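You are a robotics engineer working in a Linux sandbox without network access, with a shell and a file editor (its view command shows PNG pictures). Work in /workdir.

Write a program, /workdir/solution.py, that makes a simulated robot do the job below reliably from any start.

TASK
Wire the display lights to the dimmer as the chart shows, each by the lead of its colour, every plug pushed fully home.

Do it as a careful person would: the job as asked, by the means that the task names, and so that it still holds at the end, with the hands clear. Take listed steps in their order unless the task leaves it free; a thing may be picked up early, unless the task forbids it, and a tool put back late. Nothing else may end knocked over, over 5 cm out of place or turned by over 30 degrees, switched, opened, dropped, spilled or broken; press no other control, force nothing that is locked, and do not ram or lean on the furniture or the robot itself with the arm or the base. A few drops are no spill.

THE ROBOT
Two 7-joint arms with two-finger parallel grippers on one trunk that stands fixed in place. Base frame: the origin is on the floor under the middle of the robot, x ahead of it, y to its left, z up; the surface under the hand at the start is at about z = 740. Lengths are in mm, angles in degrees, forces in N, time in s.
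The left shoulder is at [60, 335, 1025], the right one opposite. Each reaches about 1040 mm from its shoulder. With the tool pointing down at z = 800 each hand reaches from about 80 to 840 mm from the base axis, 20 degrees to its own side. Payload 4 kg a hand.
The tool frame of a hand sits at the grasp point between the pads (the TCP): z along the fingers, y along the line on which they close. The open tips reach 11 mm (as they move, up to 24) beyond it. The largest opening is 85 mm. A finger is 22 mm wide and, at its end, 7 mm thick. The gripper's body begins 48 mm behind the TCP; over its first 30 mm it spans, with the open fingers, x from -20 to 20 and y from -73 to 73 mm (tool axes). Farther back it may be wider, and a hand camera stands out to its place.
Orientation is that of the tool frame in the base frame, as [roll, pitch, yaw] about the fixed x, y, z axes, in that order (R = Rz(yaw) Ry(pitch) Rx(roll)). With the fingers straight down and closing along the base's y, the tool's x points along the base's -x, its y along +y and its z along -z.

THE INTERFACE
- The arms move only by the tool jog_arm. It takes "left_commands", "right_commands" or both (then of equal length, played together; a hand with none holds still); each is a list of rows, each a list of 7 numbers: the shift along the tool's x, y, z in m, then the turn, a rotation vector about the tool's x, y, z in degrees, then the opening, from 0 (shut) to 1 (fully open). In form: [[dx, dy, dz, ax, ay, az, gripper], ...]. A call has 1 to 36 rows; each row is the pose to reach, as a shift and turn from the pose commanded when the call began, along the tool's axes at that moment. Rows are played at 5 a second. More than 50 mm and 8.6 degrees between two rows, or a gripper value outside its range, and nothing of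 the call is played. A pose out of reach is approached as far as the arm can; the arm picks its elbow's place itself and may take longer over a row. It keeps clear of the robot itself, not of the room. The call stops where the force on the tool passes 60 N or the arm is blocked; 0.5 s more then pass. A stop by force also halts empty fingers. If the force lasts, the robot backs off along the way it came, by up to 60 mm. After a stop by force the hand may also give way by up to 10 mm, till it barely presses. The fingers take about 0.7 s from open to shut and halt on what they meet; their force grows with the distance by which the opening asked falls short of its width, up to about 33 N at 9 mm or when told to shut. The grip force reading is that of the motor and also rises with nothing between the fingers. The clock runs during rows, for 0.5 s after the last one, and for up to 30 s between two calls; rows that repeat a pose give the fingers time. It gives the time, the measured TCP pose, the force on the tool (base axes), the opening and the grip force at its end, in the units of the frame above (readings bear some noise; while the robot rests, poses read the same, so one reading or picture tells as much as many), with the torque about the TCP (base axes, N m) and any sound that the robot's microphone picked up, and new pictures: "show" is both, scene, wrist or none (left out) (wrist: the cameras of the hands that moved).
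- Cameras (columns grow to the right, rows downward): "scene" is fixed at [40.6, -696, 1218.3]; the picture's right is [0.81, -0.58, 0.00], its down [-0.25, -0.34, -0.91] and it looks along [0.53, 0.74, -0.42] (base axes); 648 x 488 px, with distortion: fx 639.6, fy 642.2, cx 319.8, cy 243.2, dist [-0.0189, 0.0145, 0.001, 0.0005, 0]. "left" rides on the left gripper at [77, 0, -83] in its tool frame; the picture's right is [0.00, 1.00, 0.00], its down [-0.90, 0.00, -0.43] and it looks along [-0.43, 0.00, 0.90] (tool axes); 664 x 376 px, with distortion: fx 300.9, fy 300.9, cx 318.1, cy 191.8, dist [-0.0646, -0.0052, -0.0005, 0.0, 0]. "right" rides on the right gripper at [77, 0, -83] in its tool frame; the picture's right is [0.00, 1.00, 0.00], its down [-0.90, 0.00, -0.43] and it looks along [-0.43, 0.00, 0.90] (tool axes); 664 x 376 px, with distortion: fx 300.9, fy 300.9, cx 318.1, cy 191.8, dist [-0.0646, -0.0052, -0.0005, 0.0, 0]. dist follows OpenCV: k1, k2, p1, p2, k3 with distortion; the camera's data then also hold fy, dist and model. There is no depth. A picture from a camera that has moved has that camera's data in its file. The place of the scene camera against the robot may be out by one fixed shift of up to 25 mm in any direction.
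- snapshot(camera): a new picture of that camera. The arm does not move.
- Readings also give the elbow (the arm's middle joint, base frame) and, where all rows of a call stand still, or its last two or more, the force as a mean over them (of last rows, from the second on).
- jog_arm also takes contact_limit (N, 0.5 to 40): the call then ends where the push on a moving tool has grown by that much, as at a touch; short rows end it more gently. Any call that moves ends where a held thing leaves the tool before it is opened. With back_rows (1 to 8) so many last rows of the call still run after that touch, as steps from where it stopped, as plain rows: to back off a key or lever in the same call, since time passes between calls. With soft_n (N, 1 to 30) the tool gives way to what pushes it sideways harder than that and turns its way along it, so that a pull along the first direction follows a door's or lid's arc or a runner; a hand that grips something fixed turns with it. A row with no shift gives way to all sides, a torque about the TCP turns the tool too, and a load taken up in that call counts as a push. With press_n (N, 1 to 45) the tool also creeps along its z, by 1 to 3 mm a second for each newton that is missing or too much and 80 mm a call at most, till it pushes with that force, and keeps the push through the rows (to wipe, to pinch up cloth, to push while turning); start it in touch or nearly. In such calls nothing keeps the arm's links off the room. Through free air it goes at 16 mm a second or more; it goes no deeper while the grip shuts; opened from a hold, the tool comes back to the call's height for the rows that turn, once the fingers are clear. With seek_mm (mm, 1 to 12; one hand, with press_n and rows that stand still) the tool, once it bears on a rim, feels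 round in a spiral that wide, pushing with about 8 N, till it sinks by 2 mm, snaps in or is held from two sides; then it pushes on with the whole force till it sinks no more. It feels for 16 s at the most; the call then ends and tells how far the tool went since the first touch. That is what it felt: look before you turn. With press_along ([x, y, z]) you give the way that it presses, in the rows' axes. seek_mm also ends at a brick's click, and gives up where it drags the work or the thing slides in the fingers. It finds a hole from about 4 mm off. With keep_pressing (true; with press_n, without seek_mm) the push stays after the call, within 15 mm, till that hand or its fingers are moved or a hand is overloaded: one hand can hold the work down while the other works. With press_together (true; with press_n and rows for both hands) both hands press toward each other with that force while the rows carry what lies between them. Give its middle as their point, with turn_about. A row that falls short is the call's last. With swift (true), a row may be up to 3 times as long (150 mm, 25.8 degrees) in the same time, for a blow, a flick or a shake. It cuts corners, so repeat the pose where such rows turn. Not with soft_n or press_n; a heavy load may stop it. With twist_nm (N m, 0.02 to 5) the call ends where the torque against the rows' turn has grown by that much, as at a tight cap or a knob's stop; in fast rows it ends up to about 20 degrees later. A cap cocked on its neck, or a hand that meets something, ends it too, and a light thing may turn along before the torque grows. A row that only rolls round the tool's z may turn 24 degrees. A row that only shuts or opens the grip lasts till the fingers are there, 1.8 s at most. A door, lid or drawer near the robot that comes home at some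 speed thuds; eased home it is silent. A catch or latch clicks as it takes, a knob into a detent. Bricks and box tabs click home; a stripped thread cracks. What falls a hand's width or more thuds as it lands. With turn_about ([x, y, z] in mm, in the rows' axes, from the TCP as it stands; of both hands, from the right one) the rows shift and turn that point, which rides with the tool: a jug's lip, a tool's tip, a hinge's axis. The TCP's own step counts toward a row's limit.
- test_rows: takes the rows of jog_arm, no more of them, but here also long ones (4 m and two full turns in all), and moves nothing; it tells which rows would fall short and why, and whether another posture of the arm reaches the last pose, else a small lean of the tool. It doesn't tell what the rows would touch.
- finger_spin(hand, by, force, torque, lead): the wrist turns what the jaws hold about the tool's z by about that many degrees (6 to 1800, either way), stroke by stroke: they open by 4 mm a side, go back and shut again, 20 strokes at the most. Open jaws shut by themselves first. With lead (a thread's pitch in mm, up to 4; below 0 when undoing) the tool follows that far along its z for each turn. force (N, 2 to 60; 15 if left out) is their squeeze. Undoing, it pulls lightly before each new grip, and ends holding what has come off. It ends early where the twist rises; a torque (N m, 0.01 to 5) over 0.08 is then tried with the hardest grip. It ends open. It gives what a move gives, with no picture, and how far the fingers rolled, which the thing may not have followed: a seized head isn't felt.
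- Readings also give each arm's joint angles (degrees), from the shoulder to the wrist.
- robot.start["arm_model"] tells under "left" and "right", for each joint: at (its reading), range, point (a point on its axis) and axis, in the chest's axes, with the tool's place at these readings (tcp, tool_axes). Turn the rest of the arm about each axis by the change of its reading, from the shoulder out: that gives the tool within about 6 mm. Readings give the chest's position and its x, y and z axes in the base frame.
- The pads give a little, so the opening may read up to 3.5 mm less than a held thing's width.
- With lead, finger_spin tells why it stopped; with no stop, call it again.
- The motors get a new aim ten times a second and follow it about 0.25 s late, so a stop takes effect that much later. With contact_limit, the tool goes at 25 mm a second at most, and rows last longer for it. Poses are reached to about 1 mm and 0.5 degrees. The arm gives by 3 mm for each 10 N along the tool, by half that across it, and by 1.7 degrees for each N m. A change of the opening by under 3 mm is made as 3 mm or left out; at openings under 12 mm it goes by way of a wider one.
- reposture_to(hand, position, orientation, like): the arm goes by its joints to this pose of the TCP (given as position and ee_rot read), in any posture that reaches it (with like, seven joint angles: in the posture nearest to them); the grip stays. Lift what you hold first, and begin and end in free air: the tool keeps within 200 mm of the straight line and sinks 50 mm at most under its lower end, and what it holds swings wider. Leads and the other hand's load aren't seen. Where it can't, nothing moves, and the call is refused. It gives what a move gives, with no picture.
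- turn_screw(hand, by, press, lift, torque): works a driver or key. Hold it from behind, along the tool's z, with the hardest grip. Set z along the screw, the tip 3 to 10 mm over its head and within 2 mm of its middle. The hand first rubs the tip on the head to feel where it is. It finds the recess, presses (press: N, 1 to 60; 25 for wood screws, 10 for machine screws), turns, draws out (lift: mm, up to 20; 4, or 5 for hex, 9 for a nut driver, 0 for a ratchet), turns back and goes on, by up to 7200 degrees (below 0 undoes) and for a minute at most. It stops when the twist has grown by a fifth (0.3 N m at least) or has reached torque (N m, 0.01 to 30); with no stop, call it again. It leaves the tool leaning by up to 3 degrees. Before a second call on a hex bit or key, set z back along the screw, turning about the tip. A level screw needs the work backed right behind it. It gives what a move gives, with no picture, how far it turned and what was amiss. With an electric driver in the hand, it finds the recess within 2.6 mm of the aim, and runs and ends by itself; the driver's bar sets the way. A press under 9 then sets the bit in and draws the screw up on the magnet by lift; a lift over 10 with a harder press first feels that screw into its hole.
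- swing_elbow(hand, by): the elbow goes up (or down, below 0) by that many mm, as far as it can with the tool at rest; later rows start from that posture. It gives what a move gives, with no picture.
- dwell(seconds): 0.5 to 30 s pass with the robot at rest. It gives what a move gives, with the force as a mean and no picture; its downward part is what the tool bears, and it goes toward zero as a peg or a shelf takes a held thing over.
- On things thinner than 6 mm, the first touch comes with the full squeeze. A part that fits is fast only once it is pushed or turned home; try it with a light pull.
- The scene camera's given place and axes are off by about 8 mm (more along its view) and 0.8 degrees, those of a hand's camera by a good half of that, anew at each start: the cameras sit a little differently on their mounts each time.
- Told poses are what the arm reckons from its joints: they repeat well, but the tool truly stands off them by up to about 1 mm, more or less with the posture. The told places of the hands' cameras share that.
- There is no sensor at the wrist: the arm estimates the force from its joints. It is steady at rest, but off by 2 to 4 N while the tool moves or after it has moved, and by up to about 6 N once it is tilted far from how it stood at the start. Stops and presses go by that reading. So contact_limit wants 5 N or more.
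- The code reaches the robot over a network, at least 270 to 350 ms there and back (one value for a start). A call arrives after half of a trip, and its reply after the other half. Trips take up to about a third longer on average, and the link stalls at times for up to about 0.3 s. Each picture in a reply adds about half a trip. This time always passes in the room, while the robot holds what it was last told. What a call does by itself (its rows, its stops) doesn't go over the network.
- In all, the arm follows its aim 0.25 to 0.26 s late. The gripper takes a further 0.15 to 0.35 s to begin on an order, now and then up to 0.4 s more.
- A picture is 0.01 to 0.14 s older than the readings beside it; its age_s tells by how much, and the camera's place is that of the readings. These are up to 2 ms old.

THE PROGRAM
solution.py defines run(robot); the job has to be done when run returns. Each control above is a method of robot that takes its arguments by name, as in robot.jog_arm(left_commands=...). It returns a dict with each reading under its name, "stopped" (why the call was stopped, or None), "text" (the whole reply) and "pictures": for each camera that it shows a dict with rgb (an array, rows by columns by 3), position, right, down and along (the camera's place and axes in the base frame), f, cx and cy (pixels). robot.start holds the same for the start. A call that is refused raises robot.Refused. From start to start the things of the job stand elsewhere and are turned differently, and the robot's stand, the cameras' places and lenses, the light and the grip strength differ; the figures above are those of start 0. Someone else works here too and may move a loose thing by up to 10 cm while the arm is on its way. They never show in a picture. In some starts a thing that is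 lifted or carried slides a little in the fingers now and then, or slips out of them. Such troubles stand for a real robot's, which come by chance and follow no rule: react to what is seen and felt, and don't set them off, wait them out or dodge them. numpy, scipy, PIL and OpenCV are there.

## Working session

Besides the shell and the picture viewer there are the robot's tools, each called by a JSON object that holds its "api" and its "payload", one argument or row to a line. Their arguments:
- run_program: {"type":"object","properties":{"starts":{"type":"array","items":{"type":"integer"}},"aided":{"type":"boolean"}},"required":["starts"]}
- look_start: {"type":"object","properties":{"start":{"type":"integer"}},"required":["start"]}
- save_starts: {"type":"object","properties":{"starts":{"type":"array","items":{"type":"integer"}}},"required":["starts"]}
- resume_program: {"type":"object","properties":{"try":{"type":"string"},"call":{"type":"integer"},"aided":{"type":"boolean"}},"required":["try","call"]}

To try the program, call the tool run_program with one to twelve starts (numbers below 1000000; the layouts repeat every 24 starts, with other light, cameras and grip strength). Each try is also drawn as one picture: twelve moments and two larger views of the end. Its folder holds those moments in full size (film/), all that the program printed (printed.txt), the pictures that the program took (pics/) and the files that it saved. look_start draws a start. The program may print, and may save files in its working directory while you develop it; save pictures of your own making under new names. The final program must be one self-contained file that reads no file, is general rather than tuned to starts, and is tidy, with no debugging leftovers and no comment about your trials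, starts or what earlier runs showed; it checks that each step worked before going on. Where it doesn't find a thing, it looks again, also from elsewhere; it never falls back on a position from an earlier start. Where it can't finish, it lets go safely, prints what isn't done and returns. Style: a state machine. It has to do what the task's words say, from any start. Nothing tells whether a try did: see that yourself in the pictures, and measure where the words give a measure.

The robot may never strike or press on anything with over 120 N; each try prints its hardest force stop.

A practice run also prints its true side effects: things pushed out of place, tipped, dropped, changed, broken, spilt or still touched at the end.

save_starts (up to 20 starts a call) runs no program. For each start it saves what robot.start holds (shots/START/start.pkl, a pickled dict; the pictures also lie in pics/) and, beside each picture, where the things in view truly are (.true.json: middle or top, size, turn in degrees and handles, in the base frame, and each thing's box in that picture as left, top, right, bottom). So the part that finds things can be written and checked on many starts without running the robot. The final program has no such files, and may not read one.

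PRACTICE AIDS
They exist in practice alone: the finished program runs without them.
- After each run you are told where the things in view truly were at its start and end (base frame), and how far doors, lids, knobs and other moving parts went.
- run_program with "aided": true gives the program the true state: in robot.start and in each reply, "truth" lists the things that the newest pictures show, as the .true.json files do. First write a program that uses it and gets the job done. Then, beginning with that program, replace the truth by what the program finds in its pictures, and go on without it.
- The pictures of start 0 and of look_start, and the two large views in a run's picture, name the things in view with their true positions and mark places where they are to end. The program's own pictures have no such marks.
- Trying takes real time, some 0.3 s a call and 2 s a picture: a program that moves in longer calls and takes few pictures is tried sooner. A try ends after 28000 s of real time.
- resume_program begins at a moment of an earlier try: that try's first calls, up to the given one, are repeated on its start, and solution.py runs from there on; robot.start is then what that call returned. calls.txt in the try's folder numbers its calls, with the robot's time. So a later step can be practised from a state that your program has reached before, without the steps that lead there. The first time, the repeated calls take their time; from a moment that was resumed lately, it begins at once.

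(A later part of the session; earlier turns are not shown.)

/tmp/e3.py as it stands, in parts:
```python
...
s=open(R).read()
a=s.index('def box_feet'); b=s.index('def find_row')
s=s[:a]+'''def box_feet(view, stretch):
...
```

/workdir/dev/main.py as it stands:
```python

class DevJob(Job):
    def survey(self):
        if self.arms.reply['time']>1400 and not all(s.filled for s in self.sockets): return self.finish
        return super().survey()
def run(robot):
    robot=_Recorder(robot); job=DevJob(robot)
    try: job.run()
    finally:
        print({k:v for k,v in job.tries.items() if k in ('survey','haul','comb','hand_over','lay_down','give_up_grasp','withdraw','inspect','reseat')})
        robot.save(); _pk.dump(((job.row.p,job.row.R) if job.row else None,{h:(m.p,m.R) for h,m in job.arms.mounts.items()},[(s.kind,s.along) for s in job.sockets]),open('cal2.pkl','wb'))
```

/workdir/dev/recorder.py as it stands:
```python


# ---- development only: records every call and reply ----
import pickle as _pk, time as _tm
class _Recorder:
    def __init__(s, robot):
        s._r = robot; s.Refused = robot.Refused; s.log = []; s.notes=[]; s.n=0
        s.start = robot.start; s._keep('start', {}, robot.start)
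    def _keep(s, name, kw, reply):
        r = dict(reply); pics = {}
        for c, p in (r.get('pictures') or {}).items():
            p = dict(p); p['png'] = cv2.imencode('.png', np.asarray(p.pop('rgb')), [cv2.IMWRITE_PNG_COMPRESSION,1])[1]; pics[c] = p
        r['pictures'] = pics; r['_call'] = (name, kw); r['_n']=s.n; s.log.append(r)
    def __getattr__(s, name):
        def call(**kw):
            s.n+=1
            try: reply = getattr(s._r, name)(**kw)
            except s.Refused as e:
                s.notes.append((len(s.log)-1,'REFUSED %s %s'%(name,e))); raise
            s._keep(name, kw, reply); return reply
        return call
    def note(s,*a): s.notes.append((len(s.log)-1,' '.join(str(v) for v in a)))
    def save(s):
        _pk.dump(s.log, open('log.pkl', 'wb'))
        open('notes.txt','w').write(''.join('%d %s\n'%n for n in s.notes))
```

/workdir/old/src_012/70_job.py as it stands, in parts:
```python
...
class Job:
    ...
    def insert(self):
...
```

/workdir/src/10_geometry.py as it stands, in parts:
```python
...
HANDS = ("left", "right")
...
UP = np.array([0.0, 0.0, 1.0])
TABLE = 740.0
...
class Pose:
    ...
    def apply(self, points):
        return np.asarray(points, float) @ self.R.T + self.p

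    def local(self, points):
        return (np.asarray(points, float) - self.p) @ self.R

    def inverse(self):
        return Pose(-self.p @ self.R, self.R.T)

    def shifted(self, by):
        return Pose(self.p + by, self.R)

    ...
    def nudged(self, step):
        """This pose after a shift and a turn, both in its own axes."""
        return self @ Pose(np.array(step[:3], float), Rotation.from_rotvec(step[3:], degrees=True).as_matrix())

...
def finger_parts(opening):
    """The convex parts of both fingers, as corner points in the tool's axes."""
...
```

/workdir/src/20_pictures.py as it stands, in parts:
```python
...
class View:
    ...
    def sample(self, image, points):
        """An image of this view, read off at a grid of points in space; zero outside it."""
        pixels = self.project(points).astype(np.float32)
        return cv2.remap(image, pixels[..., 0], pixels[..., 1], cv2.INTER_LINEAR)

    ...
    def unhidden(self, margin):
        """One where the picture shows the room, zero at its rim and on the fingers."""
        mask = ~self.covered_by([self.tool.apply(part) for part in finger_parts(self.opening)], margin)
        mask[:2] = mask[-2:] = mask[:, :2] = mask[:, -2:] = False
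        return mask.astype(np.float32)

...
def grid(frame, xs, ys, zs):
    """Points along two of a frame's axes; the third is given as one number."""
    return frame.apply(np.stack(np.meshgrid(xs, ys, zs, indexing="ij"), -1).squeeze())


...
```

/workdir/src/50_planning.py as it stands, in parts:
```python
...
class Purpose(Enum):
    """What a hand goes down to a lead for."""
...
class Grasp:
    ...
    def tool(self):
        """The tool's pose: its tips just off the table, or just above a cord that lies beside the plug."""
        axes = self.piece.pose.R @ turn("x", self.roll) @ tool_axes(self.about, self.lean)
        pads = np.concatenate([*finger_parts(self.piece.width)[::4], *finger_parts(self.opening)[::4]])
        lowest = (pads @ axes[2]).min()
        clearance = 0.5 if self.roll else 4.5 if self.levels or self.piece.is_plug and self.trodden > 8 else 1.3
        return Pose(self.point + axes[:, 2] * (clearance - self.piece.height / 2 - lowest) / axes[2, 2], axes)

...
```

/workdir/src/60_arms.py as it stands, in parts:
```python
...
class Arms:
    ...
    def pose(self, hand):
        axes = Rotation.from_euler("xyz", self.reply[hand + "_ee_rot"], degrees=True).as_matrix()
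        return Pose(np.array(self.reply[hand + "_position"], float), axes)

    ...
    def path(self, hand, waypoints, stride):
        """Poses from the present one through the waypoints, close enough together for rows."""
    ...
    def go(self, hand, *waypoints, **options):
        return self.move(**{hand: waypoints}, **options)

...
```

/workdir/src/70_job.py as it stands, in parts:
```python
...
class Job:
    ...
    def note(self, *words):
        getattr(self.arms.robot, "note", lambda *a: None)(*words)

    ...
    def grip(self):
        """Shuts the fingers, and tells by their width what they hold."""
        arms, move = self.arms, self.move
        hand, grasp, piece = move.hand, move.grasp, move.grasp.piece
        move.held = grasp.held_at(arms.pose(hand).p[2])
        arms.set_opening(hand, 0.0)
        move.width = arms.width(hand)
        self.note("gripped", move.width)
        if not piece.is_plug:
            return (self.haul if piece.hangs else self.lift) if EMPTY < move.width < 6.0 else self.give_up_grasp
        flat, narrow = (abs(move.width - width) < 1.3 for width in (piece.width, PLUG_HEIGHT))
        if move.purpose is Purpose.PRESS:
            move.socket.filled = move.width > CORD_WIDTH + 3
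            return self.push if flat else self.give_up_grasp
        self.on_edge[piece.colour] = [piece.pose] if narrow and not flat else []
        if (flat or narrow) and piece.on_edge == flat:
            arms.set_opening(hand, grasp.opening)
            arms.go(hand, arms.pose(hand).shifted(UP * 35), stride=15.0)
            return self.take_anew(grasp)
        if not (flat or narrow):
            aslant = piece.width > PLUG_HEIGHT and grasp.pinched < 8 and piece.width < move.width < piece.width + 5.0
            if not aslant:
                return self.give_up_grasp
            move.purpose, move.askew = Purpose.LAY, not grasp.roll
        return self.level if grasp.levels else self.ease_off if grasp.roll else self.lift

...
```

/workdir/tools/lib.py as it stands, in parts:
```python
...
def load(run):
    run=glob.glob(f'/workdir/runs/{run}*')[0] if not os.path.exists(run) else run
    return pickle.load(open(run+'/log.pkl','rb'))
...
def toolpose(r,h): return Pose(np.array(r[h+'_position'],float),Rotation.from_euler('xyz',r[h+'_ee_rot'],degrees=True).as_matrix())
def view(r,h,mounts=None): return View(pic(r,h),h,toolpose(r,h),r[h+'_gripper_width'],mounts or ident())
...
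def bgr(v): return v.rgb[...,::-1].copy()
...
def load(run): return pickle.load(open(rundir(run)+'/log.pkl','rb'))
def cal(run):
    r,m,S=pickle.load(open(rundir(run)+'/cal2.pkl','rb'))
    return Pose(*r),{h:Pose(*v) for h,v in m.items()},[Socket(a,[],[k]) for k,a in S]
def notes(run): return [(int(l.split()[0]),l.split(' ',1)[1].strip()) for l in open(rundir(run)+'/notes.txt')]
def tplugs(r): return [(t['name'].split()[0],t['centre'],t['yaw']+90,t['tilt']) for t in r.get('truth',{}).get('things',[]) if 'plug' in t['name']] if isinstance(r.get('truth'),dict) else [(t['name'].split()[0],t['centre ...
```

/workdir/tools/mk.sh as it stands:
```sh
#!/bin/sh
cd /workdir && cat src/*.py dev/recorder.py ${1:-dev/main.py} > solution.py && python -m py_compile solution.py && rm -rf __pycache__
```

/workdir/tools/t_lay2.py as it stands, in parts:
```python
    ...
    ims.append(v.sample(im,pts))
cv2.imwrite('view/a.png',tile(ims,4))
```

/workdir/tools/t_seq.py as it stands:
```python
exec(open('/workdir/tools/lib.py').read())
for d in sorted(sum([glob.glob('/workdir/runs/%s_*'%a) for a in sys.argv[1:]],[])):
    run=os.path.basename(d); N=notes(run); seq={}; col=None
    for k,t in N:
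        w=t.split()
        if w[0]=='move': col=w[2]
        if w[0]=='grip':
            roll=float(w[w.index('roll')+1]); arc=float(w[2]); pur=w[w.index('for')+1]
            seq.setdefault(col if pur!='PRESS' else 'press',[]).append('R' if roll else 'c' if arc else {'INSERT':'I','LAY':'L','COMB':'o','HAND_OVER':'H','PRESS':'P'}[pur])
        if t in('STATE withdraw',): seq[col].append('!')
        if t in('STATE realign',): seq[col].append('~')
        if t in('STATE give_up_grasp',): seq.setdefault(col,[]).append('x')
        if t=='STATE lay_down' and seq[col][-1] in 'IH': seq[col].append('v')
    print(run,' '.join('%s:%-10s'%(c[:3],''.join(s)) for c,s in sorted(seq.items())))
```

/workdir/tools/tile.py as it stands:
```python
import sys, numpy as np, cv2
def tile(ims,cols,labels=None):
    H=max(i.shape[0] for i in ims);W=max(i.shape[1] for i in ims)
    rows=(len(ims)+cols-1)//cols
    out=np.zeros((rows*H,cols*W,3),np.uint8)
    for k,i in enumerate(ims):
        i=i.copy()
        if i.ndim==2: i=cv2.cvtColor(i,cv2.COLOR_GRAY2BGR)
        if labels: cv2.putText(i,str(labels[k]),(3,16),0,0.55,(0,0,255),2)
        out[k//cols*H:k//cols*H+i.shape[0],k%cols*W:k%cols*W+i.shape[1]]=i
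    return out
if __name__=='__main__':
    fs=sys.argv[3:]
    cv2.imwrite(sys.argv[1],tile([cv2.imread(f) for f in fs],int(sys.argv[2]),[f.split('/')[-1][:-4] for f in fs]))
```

{"api": "run_program", "payload": {
  "starts": [94,76,78,91,92,87,75,90],
  "aided": true
}}

```text
start 94: the program ran to its end; ended at 415 s after 135 calls; force stops 0; side effects: none; picture: runs/022_start94/film.png
truly, at the start (base frame, mm): red lead middle [453.0, 277.0, 743.0]; red plug middle [412.0, 138.0, 746.0], turned 174.0 degrees; red plug middle [464.0, 133.0, 746.0], turned 174.0 degrees; blue lead middle [499.0, -287.0, 743.0]; blue plug middle [526.0, -145.0, 746.0], turned -21.0 degrees; blue plug middle [574.0, -163.0, 746.0], turned -21.0 degrees; yellow lead middle [576.0, 184.0, 743.0]; yellow plug middle [536.0, 61.0, 746.0], turned 150.0 degrees; yellow plug middle [581.0, 36.0, 746.0], turned 150.0 degrees; black lead middle [375.0, -166.0, 743.0]; black plug middle [366.0, -22.0, 746.0], turned -7.0 degrees; black plug middle [418.0, -28.0, 746.0], turned -7.0 degrees
truly, at the end (base frame, mm): red lead middle [441.0, 168.0, 744.0]; red plug middle [333.0, 89.0, 746.0], turned 152.0 degrees; red plug middle [403.0, 28.0, 746.0], turned -159.0 degrees; blue lead middle [476.0, -88.0, 746.0]; blue plug middle [596.0, -31.0, 769.0], turned -90.0 degrees; blue plug middle [447.0, 51.0, 746.0], turned 20.0 degrees; yellow lead middle [506.0, 24.0, 746.0]; yellow plug middle [510.0, -98.0, 746.0], turned 159.0 degrees; yellow plug middle [596.0, -70.0, 770.0], turned -91.0 degrees; black lead middle [375.0, -166.0, 743.0]; black plug middle [366.0, -22.0, 746.0], turned -7.0 degrees; black plug middle [418.0, -28.0, 746.0], turned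 -7.0 degrees
Not done: the red lead is not plugged into the dimmer.
Not done: the red lead is not plugged into its light.
Not done: the blue lead is not plugged into its light.
Not done: the yellow lead is not plugged into its light.
Not done: the black lead is not plugged into the dimmer.
Not done: the black lead is not plugged into its light.
115 FAKE -12

start 76: the program ran to its end; ended at 456 s after 136 calls; force stops 1, the hardest at 69 N; side effects: none; picture: runs/022_start76/film.png
truly, at the start (base frame, mm): red lead middle [413.0, 56.0, 743.0]; red plug middle [449.0, -84.0, 746.0], turned -155.0 degrees; red plug middle [496.0, -62.0, 746.0], turned -155.0 degrees; blue lead middle [610.0, -187.0, 743.0]; blue plug middle [573.0, -48.0, 746.0], turned 5.0 degrees; blue plug middle [625.0, -44.0, 746.0], turned 5.0 degrees; yellow lead middle [546.0, 162.0, 743.0]; yellow plug middle [573.0, 20.0, 746.0], turned -159.0 degrees; yellow plug middle [622.0, 39.0, 746.0], turned -159.0 degrees; black lead middle [457.0, -292.0, 743.0]; black plug middle [418.0, -153.0, 746.0], turned 5.0 degrees; black plug middle [470.0, -148.0, 746.0], turned 5.0 degrees
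truly, at the end (base frame, mm): red lead middle [381.0, 88.0, 740.0]; red plug middle [395.0, -86.0, 746.0], turned -171.0 degrees; red plug middle [500.0, 24.0, 746.0], turned -152.0 degrees; blue lead middle [488.0, 98.0, 750.0]; blue plug middle [541.0, 270.0, 746.0], turned -91.0 degrees; blue plug middle [646.0, -30.0, 770.0], turned -90.0 degrees; yellow lead middle [543.0, 23.0, 749.0]; yellow plug middle [636.0, -50.0, 746.0], turned -109.0 degrees; yellow plug middle [646.0, -70.0, 770.0], turned -90.0 degrees; black lead middle [487.0, -264.0, 742.0]; black plug middle [416.0, -149.0, 746.0], turned -4.0 degrees; black plug middle [534.0, -107.0, 750.0], turned -25.0 degrees
Not done: the red lead is not plugged into the dimmer.
Not done: the red lead is not plugged into its light.
Not done: the blue lead is not plugged into its light.
Not done: the yellow lead is not plugged into its light.
Not done: the black lead is not plugged into the dimmer.
Not done: the black lead is not plugged into its light.
97 FAKE 22
116 FAKE -14

start 78: the program ran to its end; ended at 417 s after 118 calls; force stops 0; side effects: none; picture: runs/022_start78/film.png
truly, at the start (base frame, mm): red lead middle [601.0, 351.0, 743.0]; red plug middle [604.0, 206.0, 746.0], turned -168.0 degrees; red plug middle [655.0, 216.0, 746.0], turned -168.0 degrees; blue lead middle [658.0, -236.0, 743.0]; blue plug middle [595.0, -111.0, 746.0], turned 20.0 degrees; blue plug middle [643.0, -88.0, 746.0], turned 15.0 degrees; yellow lead middle [661.0, 235.0, 743.0]; yellow plug middle [614.0, 102.0, 746.0], turned 166.0 degrees; yellow plug middle [664.0, 90.0, 746.0], turned 166.0 degrees; black lead middle [590.0, -275.0, 743.0]; black plug middle [497.0, -163.0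, 746.0], turned 31.0 degrees; black plug middle [543.0, -138.0, 746.0], turned 29.0 degrees
truly, at the end (base frame, mm): red lead middle [575.0, 56.0, 747.0]; red plug middle [646.0, 174.0, 746.0], turned -24.0 degrees; red plug middle [696.0, 110.0, 770.0], turned -90.0 degrees; blue lead middle [625.0, -62.0, 749.0]; blue plug middle [449.0, -78.0, 746.0], turned 75.0 degrees; blue plug middle [695.0, 68.0, 770.0], turned -86.0 degrees; yellow lead middle [526.0, -92.0, 750.0]; yellow plug middle [539.0, -315.0, 747.0], turned -130.0 degrees; yellow plug middle [696.0, 30.0, 770.0], turned -90.0 degrees; black lead middle [583.0, -277.0, 743.0]; black plug middle [470.0, -177.0, 746.0], turned 39.0 degrees; black plug middle [542.0, -138.0, 746.0], turned 27.0 degrees
Not done: the red lead is not plugged into its light.
Not done: the blue lead is not plugged into its light.
Not done: the yellow lead is not plugged into its light.
Not done: the black lead is not plugged into the dimmer.
Not done: the black lead is not plugged into its light.
68 FAKE 24
88 levelled -1.1 stopped in row 20 (left hand): the force on the tool changed 
101 FAKE -12

start 91: the program ran to its end; ended at 412 s after 118 calls; force stops 1, the hardest at 67 N; side effects: none; picture: runs/022_start91/film.png
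truly, at the start (base frame, mm): red lead middle [409.0, 227.0, 743.0]; red plug middle [466.0, 96.0, 746.0], turned -144.0 degrees; red plug middle [494.0, 113.0, 746.0], turned -161.0 degrees; blue lead middle [622.0, -271.0, 743.0]; blue plug middle [571.0, -143.0, 746.0], turned 23.0 degrees; blue plug middle [619.0, -123.0, 746.0], turned 23.0 degrees; yellow lead middle [456.0, 69.0, 743.0]; yellow plug middle [474.0, -70.0, 746.0], turned -157.0 degrees; yellow plug middle [527.0, -61.0, 746.0], turned -163.0 degrees; black lead middle [382.0, -315.0, 741.0]; black plug middle [419.0, -176.0, 746.0], turned -25.0 degrees; black plug middle [466.0, -198.0, 746.0], turned -25.0 degrees
truly, at the end (base frame, mm): red lead middle [542.0, 71.0, 747.0]; red plug middle [423.0, -20.0, 746.0], turned 154.0 degrees; red plug middle [646.0, -40.0, 770.0], turned -90.0 degrees; blue lead middle [490.0, 41.0, 749.0]; blue plug middle [555.0, 219.0, 751.0], turned -56.0 degrees; blue plug middle [646.0, -79.0, 770.0], turned -91.0 degrees; yellow lead middle [446.0, -21.0, 743.0]; yellow plug middle [438.0, -155.0, 746.0], turned -164.0 degrees; yellow plug middle [465.0, -165.0, 752.0], turned -168.0 degrees; black lead middle [381.0, -315.0, 741.0]; black plug middle [419.0, -176.0, 746.0], turned -25.0 degrees; black plug middle [465.0, -197.0, 746.0], turned -28.0 degrees
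Not done: the red lead is not plugged into its light.
Not done: the blue lead is not plugged into its light.
Not done: the yellow lead is not plugged into the dimmer.
Not done: the yellow lead is not plugged into its light.
Not done: the black lead is not plugged into the dimmer.
Not done: the black lead is not plugged into its light.
78 FAKE -16
104 FAKE 22

start 92: the program ran to its end; ended at 436 s after 133 calls; force stops 0; side effects: none; picture: runs/022_start92/film.png
truly, at the start (base frame, mm): red lead middle [353.0, 14.0, 742.0]; red plug middle [400.0, -123.0, 746.0], turned -151.0 degrees; red plug middle [445.0, -98.0, 746.0], turned -151.0 degrees; blue lead middle [524.0, -351.0, 743.0]; blue plug middle [524.0, -205.0, 746.0], turned -2.0 degrees; blue plug middle [573.0, -217.0, 746.0], turned -9.0 degrees; yellow lead middle [507.0, 83.0, 743.0]; yellow plug middle [491.0, -61.0, 746.0], turned -176.0 degrees; yellow plug middle [542.0, -57.0, 746.0], turned -176.0 degrees; black lead middle [478.0, -407.0, 743.0]; black plug middle [393.0, -287.0, 746.0], turned 26.0 degrees; black plug middle [440.0, -271.0, 746.0], turned 23.0 degrees
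truly, at the end (base frame, mm): red lead middle [418.0, 11.0, 748.0]; red plug middle [399.0, -126.0, 746.0], turned -144.0 degrees; red plug middle [596.0, -40.0, 770.0], turned -91.0 degrees; blue lead middle [477.0, -194.0, 750.0]; blue plug middle [503.0, -139.0, 746.0], turned -79.0 degrees; blue plug middle [596.0, -81.0, 770.0], turned -89.0 degrees; yellow lead middle [470.0, -28.0, 746.0]; yellow plug middle [512.0, -116.0, 746.0], turned -116.0 degrees; yellow plug middle [596.0, -120.0, 770.0], turned -90.0 degrees; black lead middle [438.0, -323.0, 746.0]; black plug middle [460.0, -202.0, 747.0], turned -49.0 degrees; black plug middle [386.0, -210.0, 746.0], turned 58.0 degrees
Not done: the red lead is not plugged into its light.
Not done: the blue lead is not plugged into its light.
Not done: the yellow lead is not plugged into its light.
Not done: the black lead is not plugged into the dimmer.
Not done: the black lead is not plugged into its light.
74 FAKE -12
104 levelled 0.2 stopped in row 18 (right hand): the force on the tool changed 
117 FAKE -16

start 87: the program ran to its end; ended at 431 s after 125 calls; force stops 0; side effects: none; picture: runs/022_start87/film.png
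truly, at the start (base frame, mm): red lead middle [522.0, 352.0, 743.0]; red plug middle [499.0, 209.0, 746.0], turned -179.0 degrees; red plug middle [551.0, 210.0, 746.0], turned -179.0 degrees; blue lead middle [489.0, -66.0, 744.0]; blue plug middle [414.0, 55.0, 746.0], turned 22.0 degrees; blue plug middle [462.0, 75.0, 746.0], turned 22.0 degrees; yellow lead middle [587.0, 212.0, 773.0]; yellow plug middle [520.0, 97.0, 746.0], turned 161.0 degrees; yellow plug middle [569.0, 80.0, 746.0], turned 161.0 degrees; black lead middle [499.0, -193.0, 743.0]; black plug middle [456.0, -54.0, 746.0], turned 7.0 degrees; black plug middle [508.0, -48.0, 746.0], turned 7.0 degrees
truly, at the end (base frame, mm): red lead middle [452.0, 107.0, 748.0]; red plug middle [596.0, 110.0, 770.0], turned -90.0 degrees; red plug middle [587.0, 101.0, 746.0], turned -83.0 degrees; blue lead middle [489.0, -66.0, 744.0]; blue plug middle [414.0, 55.0, 746.0], turned 22.0 degrees; blue plug middle [462.0, 75.0, 746.0], turned 22.0 degrees; yellow lead middle [501.0, -123.0, 775.0]; yellow plug middle [596.0, -270.0, 770.0], turned 90.0 degrees; yellow plug middle [596.0, 30.0, 770.0], turned -90.0 degrees; black lead middle [499.0, -193.0, 743.0]; black plug middle [457.0, -54.0, 746.0], turned 7.0 degrees; black plug middle [508.0, -48.0, 746.0], turned 7.0 degrees
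Not done: the red lead is not plugged into its light.
Not done: the blue lead is not plugged into the dimmer.
Not done: the blue lead is not plugged into its light.
Not done: the black lead is not plugged into the dimmer.
Not done: the black lead is not plugged into its light.
89 FAKE 24
117 levelled 0.2 stopped in row 21 (right hand): the force on the tool changed

start 75: the program ran to its end; ended at 418 s after 115 calls; force stops 0; side effects: none; picture: runs/022_start75/film.png
truly, at the start (base frame, mm): red lead middle [608.0, 409.0, 743.0]; red plug middle [552.0, 275.0, 746.0], turned 167.0 degrees; red plug middle [603.0, 264.0, 746.0], turned 167.0 degrees; blue lead middle [641.0, -24.0, 743.0]; blue plug middle [560.0, 90.0, 746.0], turned 34.0 degrees; blue plug middle [603.0, 119.0, 746.0], turned 34.0 degrees; yellow lead middle [662.0, 322.0, 743.0]; yellow plug middle [614.0, 188.0, 746.0], turned 169.0 degrees; yellow plug middle [665.0, 177.0, 746.0], turned 169.0 degrees; black lead middle [423.0, -77.0, 738.0]; black plug middle [490.0, 51.0, 746.0], turned -38.0 degrees; black plug middle [531.0, 19.0, 746.0], turned -38.0 degrees
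truly, at the end (base frame, mm): red lead middle [608.0, 409.0, 743.0]; red plug middle [552.0, 275.0, 746.0], turned 167.0 degrees; red plug middle [603.0, 264.0, 746.0], turned 167.0 degrees; blue lead middle [570.0, 59.0, 748.0]; blue plug middle [696.0, 120.0, 769.0], turned -90.0 degrees; blue plug middle [462.0, 172.0, 747.0], turned 44.0 degrees; yellow lead middle [629.0, 206.0, 749.0]; yellow plug middle [507.0, 156.0, 746.0], turned 141.0 degrees; yellow plug middle [696.0, 80.0, 770.0], turned -90.0 degrees; black lead middle [552.0, -48.0, 747.0]; black plug middle [478.0, 80.0, 746.0], turned -1.0 degrees; black plug middle [696.0, 40.0, 770.0], turned -90.0 degrees
Not done: the red lead is not plugged into the dimmer.
Not done: the red lead is not plugged into its light.
Not done: the blue lead is not plugged into its light.
Not done: the yellow lead is not plugged into its light.
Not done: the black lead is not plugged into its light.
92 FAKE -9

start 90: the program ran to its end; ended at 446 s after 135 calls; force stops 0; side effects: none; picture: runs/022_start90/film.png
truly, at the start (base frame, mm): red lead middle [565.0, 230.0, 744.0]; red plug middle [488.0, 118.0, 748.0], turned 167.0 degrees; red plug middle [547.0, 75.0, 746.0], turned 163.0 degrees; blue lead middle [650.0, -311.0, 743.0]; blue plug middle [618.0, -173.0, 746.0], turned 7.0 degrees; blue plug middle [666.0, -166.0, 746.0], turned 3.0 degrees; yellow lead middle [521.0, 148.0, 743.0]; yellow plug middle [551.0, 7.0, 746.0], turned -159.0 degrees; yellow plug middle [599.0, 28.0, 746.0], turned -163.0 degrees; black lead middle [619.0, -200.0, 743.0]; black plug middle [574.0, -63.0, 746.0], turned 7.0 degrees; black plug middle [625.0, -55.0, 746.0], turned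 7.0 degrees
truly, at the end (base frame, mm): red lead middle [591.0, 161.0, 747.0]; red plug middle [454.0, 74.0, 746.0], turned 123.0 degrees; red plug middle [696.0, 60.0, 770.0], turned -91.0 degrees; blue lead middle [490.0, -108.0, 745.0]; blue plug middle [652.0, -175.0, 746.0], turned -114.0 degrees; blue plug middle [502.0, 42.0, 746.0], turned -36.0 degrees; yellow lead middle [561.0, 43.0, 748.0]; yellow plug middle [696.0, -20.0, 770.0], turned -90.0 degrees; yellow plug middle [511.0, -84.0, 746.0], turned -174.0 degrees; black lead middle [583.0, -169.0, 747.0]; black plug middle [571.0, -58.0, 746.0], turned -32.0 degrees; black plug middle [696.0, -61.0, 770.0], turned -89.0 degrees
Not done: the red lead is not plugged into its light.
Not done: the blue lead is not plugged into the dimmer.
Not done: the blue lead is not plugged into its light.
Not done: the yellow lead is not plugged into its light.
Not done: the black lead is not plugged into its light.
54 FAKE -14
118 FAKE -9
```

```bash
cd /workdir && python tools/t_seq.py 022; for r in 94 76 78 91 92 87 75 90; do echo == $r; grep -E "^[0-9]+ (FAKE|levelled|pushed|sought|place|give up|lost|tangled|grip )" runs/022_start$r/notes.txt | sed -E 's/stopped in row.*(\[[^]]*\])$/\1/; s/arc ([0-9.]+) shift ([-0-9.]+) lean ([-0-9.]+) roll ([-0-9.]+) pin/a\1 s\2 l\3 r\4 pin/' | cut -c1-95 | awk '$2!="pushed" || $0!~/snap/' | head -24; done 2>&1 | head -150
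```

```text
022_start75 bla:I          blu:cI         yel:RIox      
022_start76 bla:I~!        blu:RIcI!      yel:RI        
022_start78 blu:I!I        red:I          yel:RII!      
022_start87 red:I~~!I      yel:RIIHxI    
022_start90 bla:I          blu:RcI!       red:I          yel:I!I       
022_start91 blu:RIIxI!     red:I          yel:I~!       
022_start92 bla:I!         blu:RI         red:oI~~!I     yel:I         
022_start94 blu:RLI        red:oI~!       yel:RIox      
== 94
27 grip a0.0 s-4.0 l0.0 r-15.0 pin 0 trod 0 for LAY short -0.2
29 place [ 548. -114.  746.] 70
41 grip a0.0 s4.0 l0.0 r0.0 pin 0 trod 0 for LAY short 2.3
43 place [490. -90. 746.] 72
55 grip a0.0 s-4.0 l0.0 r0.0 pin 0 trod 0 for INSERT short -0.2
69 grip a0.0 s4.0 l-15.0 r15.0 pin 0 trod 0 for LAY short -0.4
71 place [548.  -4. 746.] -100
84 grip a0.0 s-4.0 l0.0 r0.0 pin 0 trod 0 for INSERT short -0.1
98 grip a0.0 s-23.0 l0.0 r0.0 pin 0 trod 0 for COMB short 5.0
98 give up None
109 grip a0.0 s-30.0 l0.0 r0.0 pin 0 trod 2 for COMB short 0.6
114 grip a0.0 s-4.0 l0.0 r0.0 pin 0 trod 0 for INSERT short -0.4
115 FAKE -12
120 pushed 28.0 gap 5.5 off [-5.5  0.  -0.9] [] [-1.3, -0.7, 1.0]
121 pushed 40.0 gap 2.6 off [-2.6 -0.7 -0.5] [] [-3.9, 0.6, 2.6]
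124 pushed 28.0 gap 5.7 off [-5.7  0.  -3.1] [] [-1.4, 0.7, -2.1]
125 pushed 40.0 gap -3.8 off [ 3.8 -0.8 -7.7] [] [-5.4, 1.5, 1.4]
127 place [410.  30. 746.] 0
== 76
27 grip a0.0 s4.0 l0.0 r-15.0 pin 0 trod 0 for LAY short 0.3
29 place [598.  -7. 746.] 94
41 grip a0.0 s-4.0 l0.0 r0.0 pin 0 trod 0 for INSERT short 0.3
54 grip a0.0 s-4.0 l0.0 r15.0 pin 0 trod 0 for LAY short 0.2
56 place [598.  69. 746.] -68
68 grip a0.0 s-4.0 l0.0 r0.0 pin 0 trod 0 for INSERT short 0.4
82 grip a36.0 s0.0 l0.0 r0.0 pin 0 trod 0 for LAY short -0.4
84 place [540. 129. 746.] -92
96 grip a0.0 s-4.0 l0.0 r0.0 pin 0 trod 0 for INSERT short 0.2
97 FAKE 22
103 place [540. 269. 746.] 0
115 grip a0.0 s-4.0 l0.0 r0.0 pin 0 trod 0 for INSERT short -0.2
116 FAKE -14
121 pushed 28.0 gap 6.4 off [-6.4  1.  -1.1] [] [-1.4, -1.0, -0.2]
122 pushed 40.0 gap 3.7 off [-3.7  1.8 -0.8] [] [-4.8, -2.3, 3.5]
125 pushed 28.0 gap 5.7 off [-5.7  1.1 -2.6] [] [-2.1, -0.2, 1.5]
126 pushed 40.0 gap -2.0 off [ 2.   1.8 -8.4] [] [-4.2, -0.9, 1.9]
128 place [ 540. -111.  746.] 0
== 78
27 grip a0.0 s-4.0 l0.0 r15.0 pin 0 trod 0 for LAY short -0.4
29 place [648.  49. 746.] -100
41 grip a0.0 s-4.0 l0.0 r0.0 pin 0 trod 0 for INSERT short -0.3
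54 grip a0.0 s-4.0 l0.0 r0.0 pin 0 trod 0 for INSERT short -0.5
67 grip a0.0 s-4.0 l10.0 r0.0 pin 0 trod 0 for INSERT short -0.2
68 FAKE 24
74 place [550.   9. 746.] 1
86 grip a0.0 s-4.0 l0.0 r0.0 pin 0 trod 0 for INSERT short 0.4
88 levelled -1.1 [1.7, 1.3, 0.8]
100 grip a0.0 s-4.0 l0.0 r0.0 pin 0 trod 3 for INSERT short 2.1
101 FAKE -12
107 pushed 28.0 gap 6.5 off [-6.5  0.1 -1.7] [] [-2.2, -1.4, -2.8]
108 pushed 40.0 gap -0.8 off [ 0.8  0.3 -7.4] [] [-2.3, -0.9, -1.7]
110 place [ 529. -311.  746.] 0
== 91
27 grip a0.0 s-4.0 l0.0 r-15.0 pin 0 trod 0 for LAY short -0.5
29 place [596. -85. 746.] 100
41 grip a0.0 s-4.0 l0.0 r0.0 pin 0 trod 0 for INSERT short -0.3
54 grip a0.0 s-4.0 l0.0 r0.0 pin 0 trod 95 for INSERT short 0.5
67 grip a0.0 s-4.0 l0.0 r0.0 pin 0 trod 20 for INSERT short 6.4
67 give up stopped in row 6 (left hand): the force on the tool changed by as much as was asked;
77 grip a0.0 s-4.0 l0.0 r0.0 pin 0 trod 0 for INSERT short -0.0
78 FAKE -16
83 pushed 28.0 gap 3.5 off [-3.5  0.8 -0.7] [] [-3.9, -1.0, 1.2]
84 pushed 40.0 gap 1.0 off [-1.   0.9 -3. ] [] [-3.0, -1.4, 0.6]
87 pushed 28.0 gap 1.5 off [-1.5  0.6 -1.5] [] [1.0, -1.1, -0.4]
88 pushed 40.0 gap -4.0 off [ 4.   0.3 -4.4] [] [-0.4, 0.3, 5.1]
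90 place [ 478. -120.  746.] 0
103 grip a0.0 s-4.0 l0.0 r0.0 pin 0 trod 104 for INSERT short -0.0
104 FAKE 22
110 place [539. 220. 746.] 0
== 92
27 grip a0.0 s-4.0 l0.0 r0.0 pin 0 trod 0 for INSERT short -0.3
40 grip a0.0 s-4.0 l0.0 r-15.0 pin 0 trod 0 for LAY short -0.5
42 place [ 547. -168.  746.] 81
54 grip a0.0 s-4.0 l0.0 r0.0 pin 0 trod 0 for INSERT short -0.2
68 grip a0.0 s44.0 l0.0 r0.0 pin 0 trod 0 for COMB short -0.3
73 grip a0.0 s-4.0 l0.0 r0.0 pin 0 trod 86 for INSERT short -0.1
74 FAKE -12
79 pushed 28.0 gap 3.8 off [-3.8  0.2 -0.4] [] [-1.2, -0.8, 0.9]
80 pushed 40.0 gap 1.6 off [-1.6 -0.3 -0.6] [] [-1.8, -0.2, 2.2]
83 pushed 28.0 gap 4.1 off [-4.1 -0.1 -2. ] [] [-4.6, -1.1, -0.4]
84 pushed 40.0 gap 0.1 off [-0.1 -0.1 -3.9] [] [-5.2, -0.1, 4.3]
88 sought gap 1.1 off [-1.1  2.1 -3.9] [] None [-10.9, -8.3, -0.8]
90 place [489.  80. 746.] 0
102 grip a0.0 s-4.0 l0.0 r0.0 pin 0 trod 30 for INSERT short -0.2
104 levelled 0.2 [-0.8, -1.6, 2.2]
116 grip a0.0 s-4.0 l0.0 r0.0 pin 0 trod 0 for INSERT short -0.2
117 FAKE -16
122 pushed 28.0 gap 4.8 off [-4.8 -0.2 -1.4] [] [-3.8, 0.1, 0.7]
123 pushed 40.0 gap -1.6 off [ 1.6  1.4 -6. ] [] [-3.9, 0.3, 0.4]
125 place [ 469. -220.  746.] 0
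== 87
27 grip a0.0 s-4.0 l0.0 r15.0 pin 0 trod 0 for LAY short 0.1
29 place [546.  40. 746.] -100
41 grip a0.0 s-4.0 l0.0 r0.0 pin 0 trod 0 for INSERT short 0.4
54 grip a0.0 s-4.0 l0.0 r0.0 pin 0 trod 0 for INSERT short 0.4
64 grip a0.0 s16.0 l-15.0 r0.0 pin 0 trod 0 for HAND_OVER short 8.0
64 give up stopped in row 6 (left hand): the force on the tool changed by as much as was asked;
74 grip a0.0 s-9.0 l10.0 r0.0 pin 0 trod 0 for INSERT short 0.0
88 grip a0.0 s-4.0 l0.0 r0.0 pin 0 trod 0 for INSERT short 0.6
89 FAKE 24
94 pushed 28.0 gap 9.0 off [-9.  -0.7  1.4] [] [-0.6, 0.2, -0.2]
97 pushed 28.0 gap 8.5 off [-8.5 -0.1  1.3] [] [-2.2, 2.0, 2.2]
101 sought gap 4.6 off [-4.6 -0.2  7.5] [] [-0.1, -0.1, -0.6]
103 place [488. 130. 746.] 0
115 grip a0.0 s-4.0 l0.0 r0.0 pin 0 trod 0 for INSERT short 0.0
117 levelled 0.2 [-0.2, -0.4, 2.1]
== 75
27 grip a0.0 s-4.0 l0.0 r15.0 pin 0 trod 0 for LAY short -0.4
29 place [647. 139. 746.] -100
41 grip a0.0 s-4.0 l0.0 r0.0 pin 0 trod 0 for INSERT short -0.1
54 grip a0.0 s-4.0 l0.0 r0.0 pin 0 trod 0 for INSERT short 0.0
73 grip a62.0 s0.0 l0.0 r0.0 pin 0 trod 0 for LAY short 0.3
75 place [529.  40. 746.] 64
91 grip a0.0 s-4.0 l0.0 r0.0 pin 0 trod 0 for INSERT short -0.0
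92 FAKE -9
97 pushed 28.0 gap 4.4 off [-4.4 -0.5 -0.3] [] [-3.3, -0.2, -0.4]
107 grip a0.0 s-23.0 l0.0 r0.0 pin 0 trod 0 for COMB short -0.1
110 give up None
== 90
27 grip a0.0 s-4.0 l0.0 r0.0 pin 0 trod 0 for INSERT short -0.1
40 grip a0.0 s-4.0 l0.0 r0.0 pin 0 trod 11 for INSERT short 0.2
53 grip a0.0 s-4.0 l0.0 r0.0 pin 0 trod 0 for INSERT short -0.7
54 FAKE -14
59 pushed 28.0 gap 5.3 off [-5.3  0.1 -1. ] [] [-2.9, -0.7, -0.4]
61 pushed 40.0 gap -8.0 off [  8.    0.  -11.3] [] None [-7.0, -2.7, 3.0]
63 place [529. -40. 746.] 0
76 grip a0.0 s-4.0 l10.0 r0.0 pin 0 trod 0 for INSERT short 0.1
89 grip a0.0 s-4.0 l0.0 r-15.0 pin 0 trod 0 for LAY short -0.3
91 place [ 647. -125.  746.] 94
103 grip a72.0 s0.0 l0.0 r0.0 pin 0 trod 0 for LAY short -0.5
105 place [ 549. -300.  746.] 75
117 grip a0.0 s-4.0 l10.0 r0.0 pin 0 trod 0 for INSERT short -0.1
118 FAKE -9
123 pushed 28.0 gap 3.6 off [-3.6  0.5 -0.7] [] [-1.9, -0.5, -1.0]
125 pushed 40.0 gap -8.4 off [ 8.4  0.2 -7.8] [] None [-5.0, -1.8, 0.2]
127 place [509.  40. 746.] 0
```

```bash
cd /workdir && cat > tools/t_ease.py <<'EOF'
from lib import *
ims=[]
for d in sorted(glob.glob('/workdir/runs/%s_*'%sys.argv[1])):
    run=os.path.basename(d); L=load(run); N=notes(run); row,m,S=cal(run); sv=[k for k,t in N if t.startswith('plugs')]; mid=np.mean([s.along for s in S])
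    for k0,t in N:
        if t!='STATE ease_off': continue
        pl=[tt for kk,tt in N if kk>=k0 and tt.startswith('place')][0]; y=row.local(np.array(pl.replace('[',' ').replace(']',' ').split()[1:4],float))[1]
        for k in [k for k in sv if k>k0][:2]:
            pts=grid(row,np.arange(30,-290,-1.6),y+np.arange(215,-215,-1.6),4.0)
            vs=[view(L[k],h,m) for h in HANDS]
            I=[v.sample(bgr(v),pts) for v in vs]; W=[v.sample(v.unhidden(3),pts) for v in vs]
            left=(row.local(pts)[...,1]>mid)
            use=np.where(left,(W[0]>0.5)|(W[1]<0.5),(W[0]>0.5)&(W[1]<0.5))
            im=np.where(use[...,None],I[0],I[1]).copy(); cv2.putText(im,'%s %d'%(run[-2:],k),(4,192),0,0.5,(0,255,0),1,cv2.LINE_AA); ims.append(im)
cv2.imwrite('view/a.png',tile(ims,6))
EOF
python tools/t_ease.py 022
```

```text
(no output)
```

View /workdir/view/a.png

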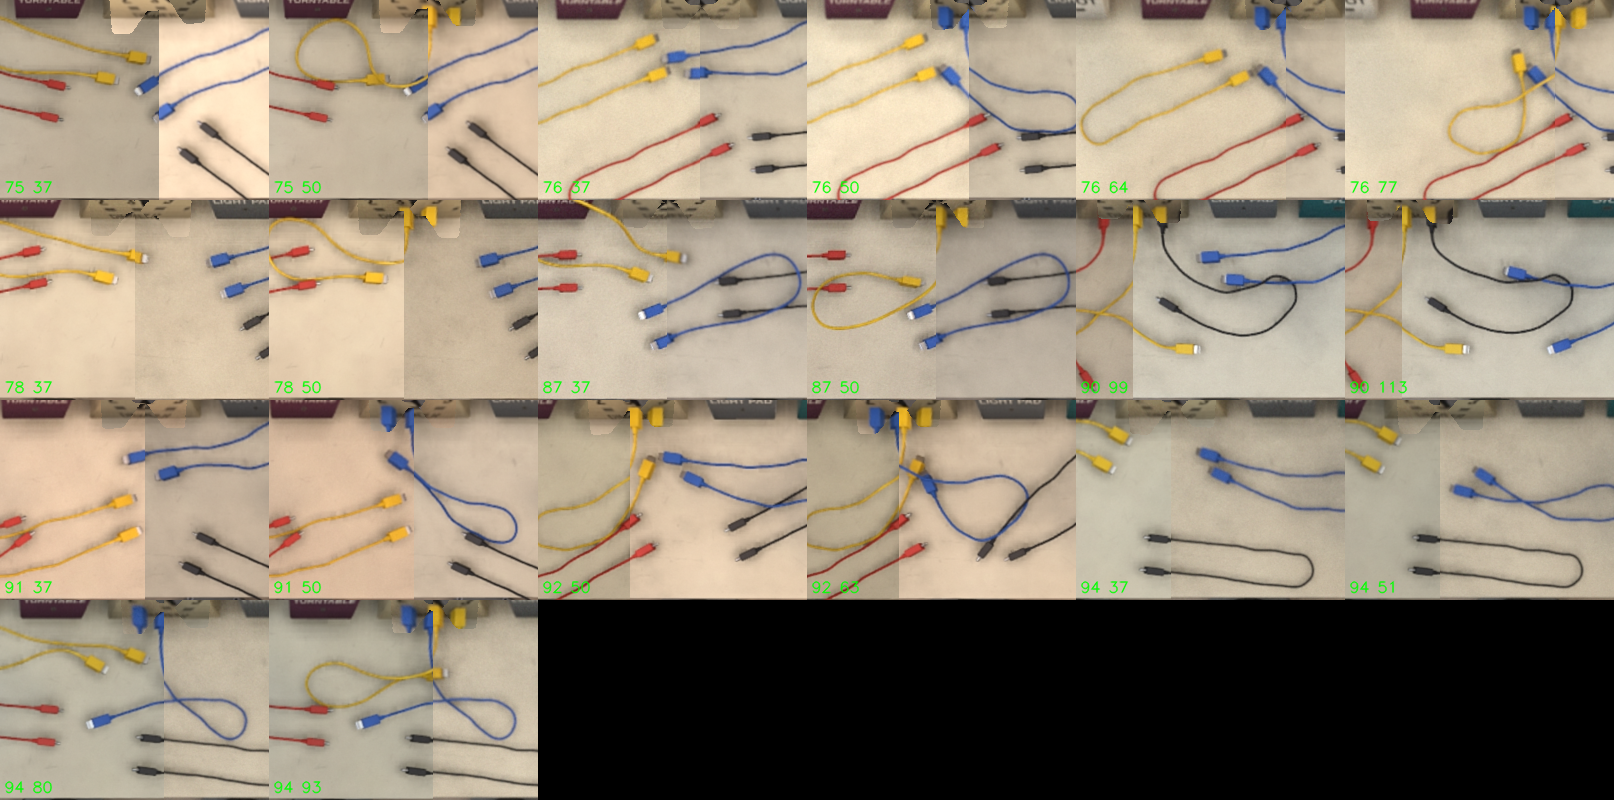

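```bash
cd /workdir && python - <<'EOF'
import sys; sys.path.insert(0,'tools')
from lib import *
for d in sorted(glob.glob('runs/022_*')):
    run=os.path.basename(d); L=load(run); N=notes(run)
    for k,r in enumerate(L):
        if r.get('stopped') and 'asked' not in r['stopped']: print(run,k,r['stopped'][:90],[t for kk,t in N if k-3<=kk<k and t.startswith(('STATE','FAKE'))][-3:])
    for i,(k,t) in enumerate(N):
        w=t.split()
        if w[0]=='move': col=w[2]; h=w[1]
        if t in('STATE level','STATE withdraw'):
            out=[]
            for kk in range(k-2,min(k+(8 if t=='STATE level' else 16),len(L))):
                r=L[kk]; tool=toolpose(r,h); c=[x for x in tplugs(r) if x[0]==col]
                if kk==k-2: ref=tool.p
                if r[h+'_gripper_width']<22: ref=tool.p
                if c: b=min(c,key=lambda x:np.linalg.norm(np.array(x[1])-ref)); out.append('%d'%(b[3]-90)+('' if r[h+'_gripper_width']<21 else 'o'))
            print(run,k,t[6:],col,' '.join(out))
EOF
```

```text
022_start76 101 stopped in row 7 (left hand): the force on the tool passed its limit at 69 N (the readings ['STATE carry', 'STATE align']
022_start76 126 stopped in row 22 (right hand): the arm was blocked; the commanded pose is now the measure ['STATE push']
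022_start76 101 withdraw blue -22 -22 -14 -14 -17 4 4 0o 0o 0o 0o 0o 0o 0o 0o 0o 0o 0o
022_start76 126 withdraw black 25 24 37 37 43 17 17 15o 15o 15o 15o 15o 15o
022_start78 72 withdraw blue -23 -22 -22 -22 -23 0 0 0o 0o 0o 0o 0o 0o 0o 0o 0o 0o 0o
022_start78 87 level blue 0o 0o 0 0 0 0 0 0 0 1o
022_start78 108 withdraw yellow 11 12 23 23 27 15 15 -3o -3o -3o -3o -3o -3o
022_start87 101 stopped in row 4 (left hand): it sank and bears again, or is held from two sides; the comm ['STATE search']
022_start87 101 withdraw red -20 -20 -30 -30 -22 -1 -2 -2o -2o -2o -2o -2o -2o -2o -2o -2o -2o -2o
022_start87 116 level red 0o 0o 0 0 0 0 0 0 -2 -2o
022_start90 61 withdraw yellow 12 38 38 38 38 25 25 25 3o 7o 7o 7o 7o 7o 7o 7o 7o 7o
022_start90 125 withdraw blue 8 27 31 32 31 22 22 0o 0o 0o 0o 0o 0o
022_start91 108 stopped in row 7 (left hand): the force on the tool passed its limit at 67 N (the readings ['STATE carry', 'STATE align']
022_start91 88 withdraw yellow 32 36 46 46 48 20 20 17o 22o 22o 22o 22o 22o 22o 22o 22o 22o 22o
022_start91 108 withdraw blue -21 -21 -17 -17 -22 1 1 -22o -22o -22o -22o -22o -22o
022_start92 123 stopped in row 22 (right hand): the arm was blocked; the commanded pose is now the measure ['STATE push']
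022_start92 88 withdraw red 20 20 18 19 20 4 4 0o 0o 0o 0o 0o 0o 0o 0o 0o 0o 0o
022_start92 103 level red 0o 0o 0 0 0 0 0 0 0 0o
022_start92 123 withdraw black 15 15 24 24 30 13 14 -3o -3o -3o -3o -3o -3o
022_start94 125 stopped in row 22 (left hand): the arm was blocked; the commanded pose is now the measured ['STATE push']
022_start94 125 withdraw red 23 23 37 37 41 17 17 0o 0o 0o 0o 0o 0o
```

```bash
cd /workdir
cat > dev/t_level.py <<'EOF'


class DevJob(Job):
    FAKE=[20,-20,14,24,-14,18]
    def survey(self):
        if self.arms.reply['time']>300: return self.finish
        return super().survey()
    def grip(self):
        arms,move=self.arms,self.move; hand,grasp=move.hand,move.grasp
        if not (move.purpose is Purpose.INSERT and not grasp.lean and not grasp.piece.tilted and grasp.piece.from_row>75): return super().grip()
        a=self.FAKE[(int(abs(self.row.p[0]))+self.tries['fake'])%6]; self.tries['fake']+=1
        here=arms.pose(hand); plug=grasp.piece.pose
        tool=plug@(plug.nudged([0,0,0,0,-a,0]).inverse()@here)
        pads=np.concatenate([*finger_parts(grasp.piece.width)[::4]])
        tool=tool.shifted(UP*(TABLE+0.8-tool.apply(pads)[:,2].min()))
        arms.go(hand,here.shifted(UP*4),tool,stride=3.0)
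        nxt=super().grip()
        if nxt!=self.lift: return nxt
        arms.go(hand,tool.shifted(UP*12),here.shifted(UP*12),stride=4.0)
        self.note('FAKE',a)
        return self.level
def run(robot):
    robot=_Recorder(robot); job=DevJob(robot)
    try: job.run()
    finally:
        robot.save(); _pk.dump(((job.row.p,job.row.R) if job.row else None,{h:(m.p,m.R) for h,m in job.arms.mounts.items()},[(s.kind,s.along) for s in job.sockets]),open('cal2.pkl','wb'))
EOF
sed -i 's/        return self.level$/        return self.level/' dev/t_level.py; tools/mk.sh dev/t_level.py
```

```text
(no output)
```

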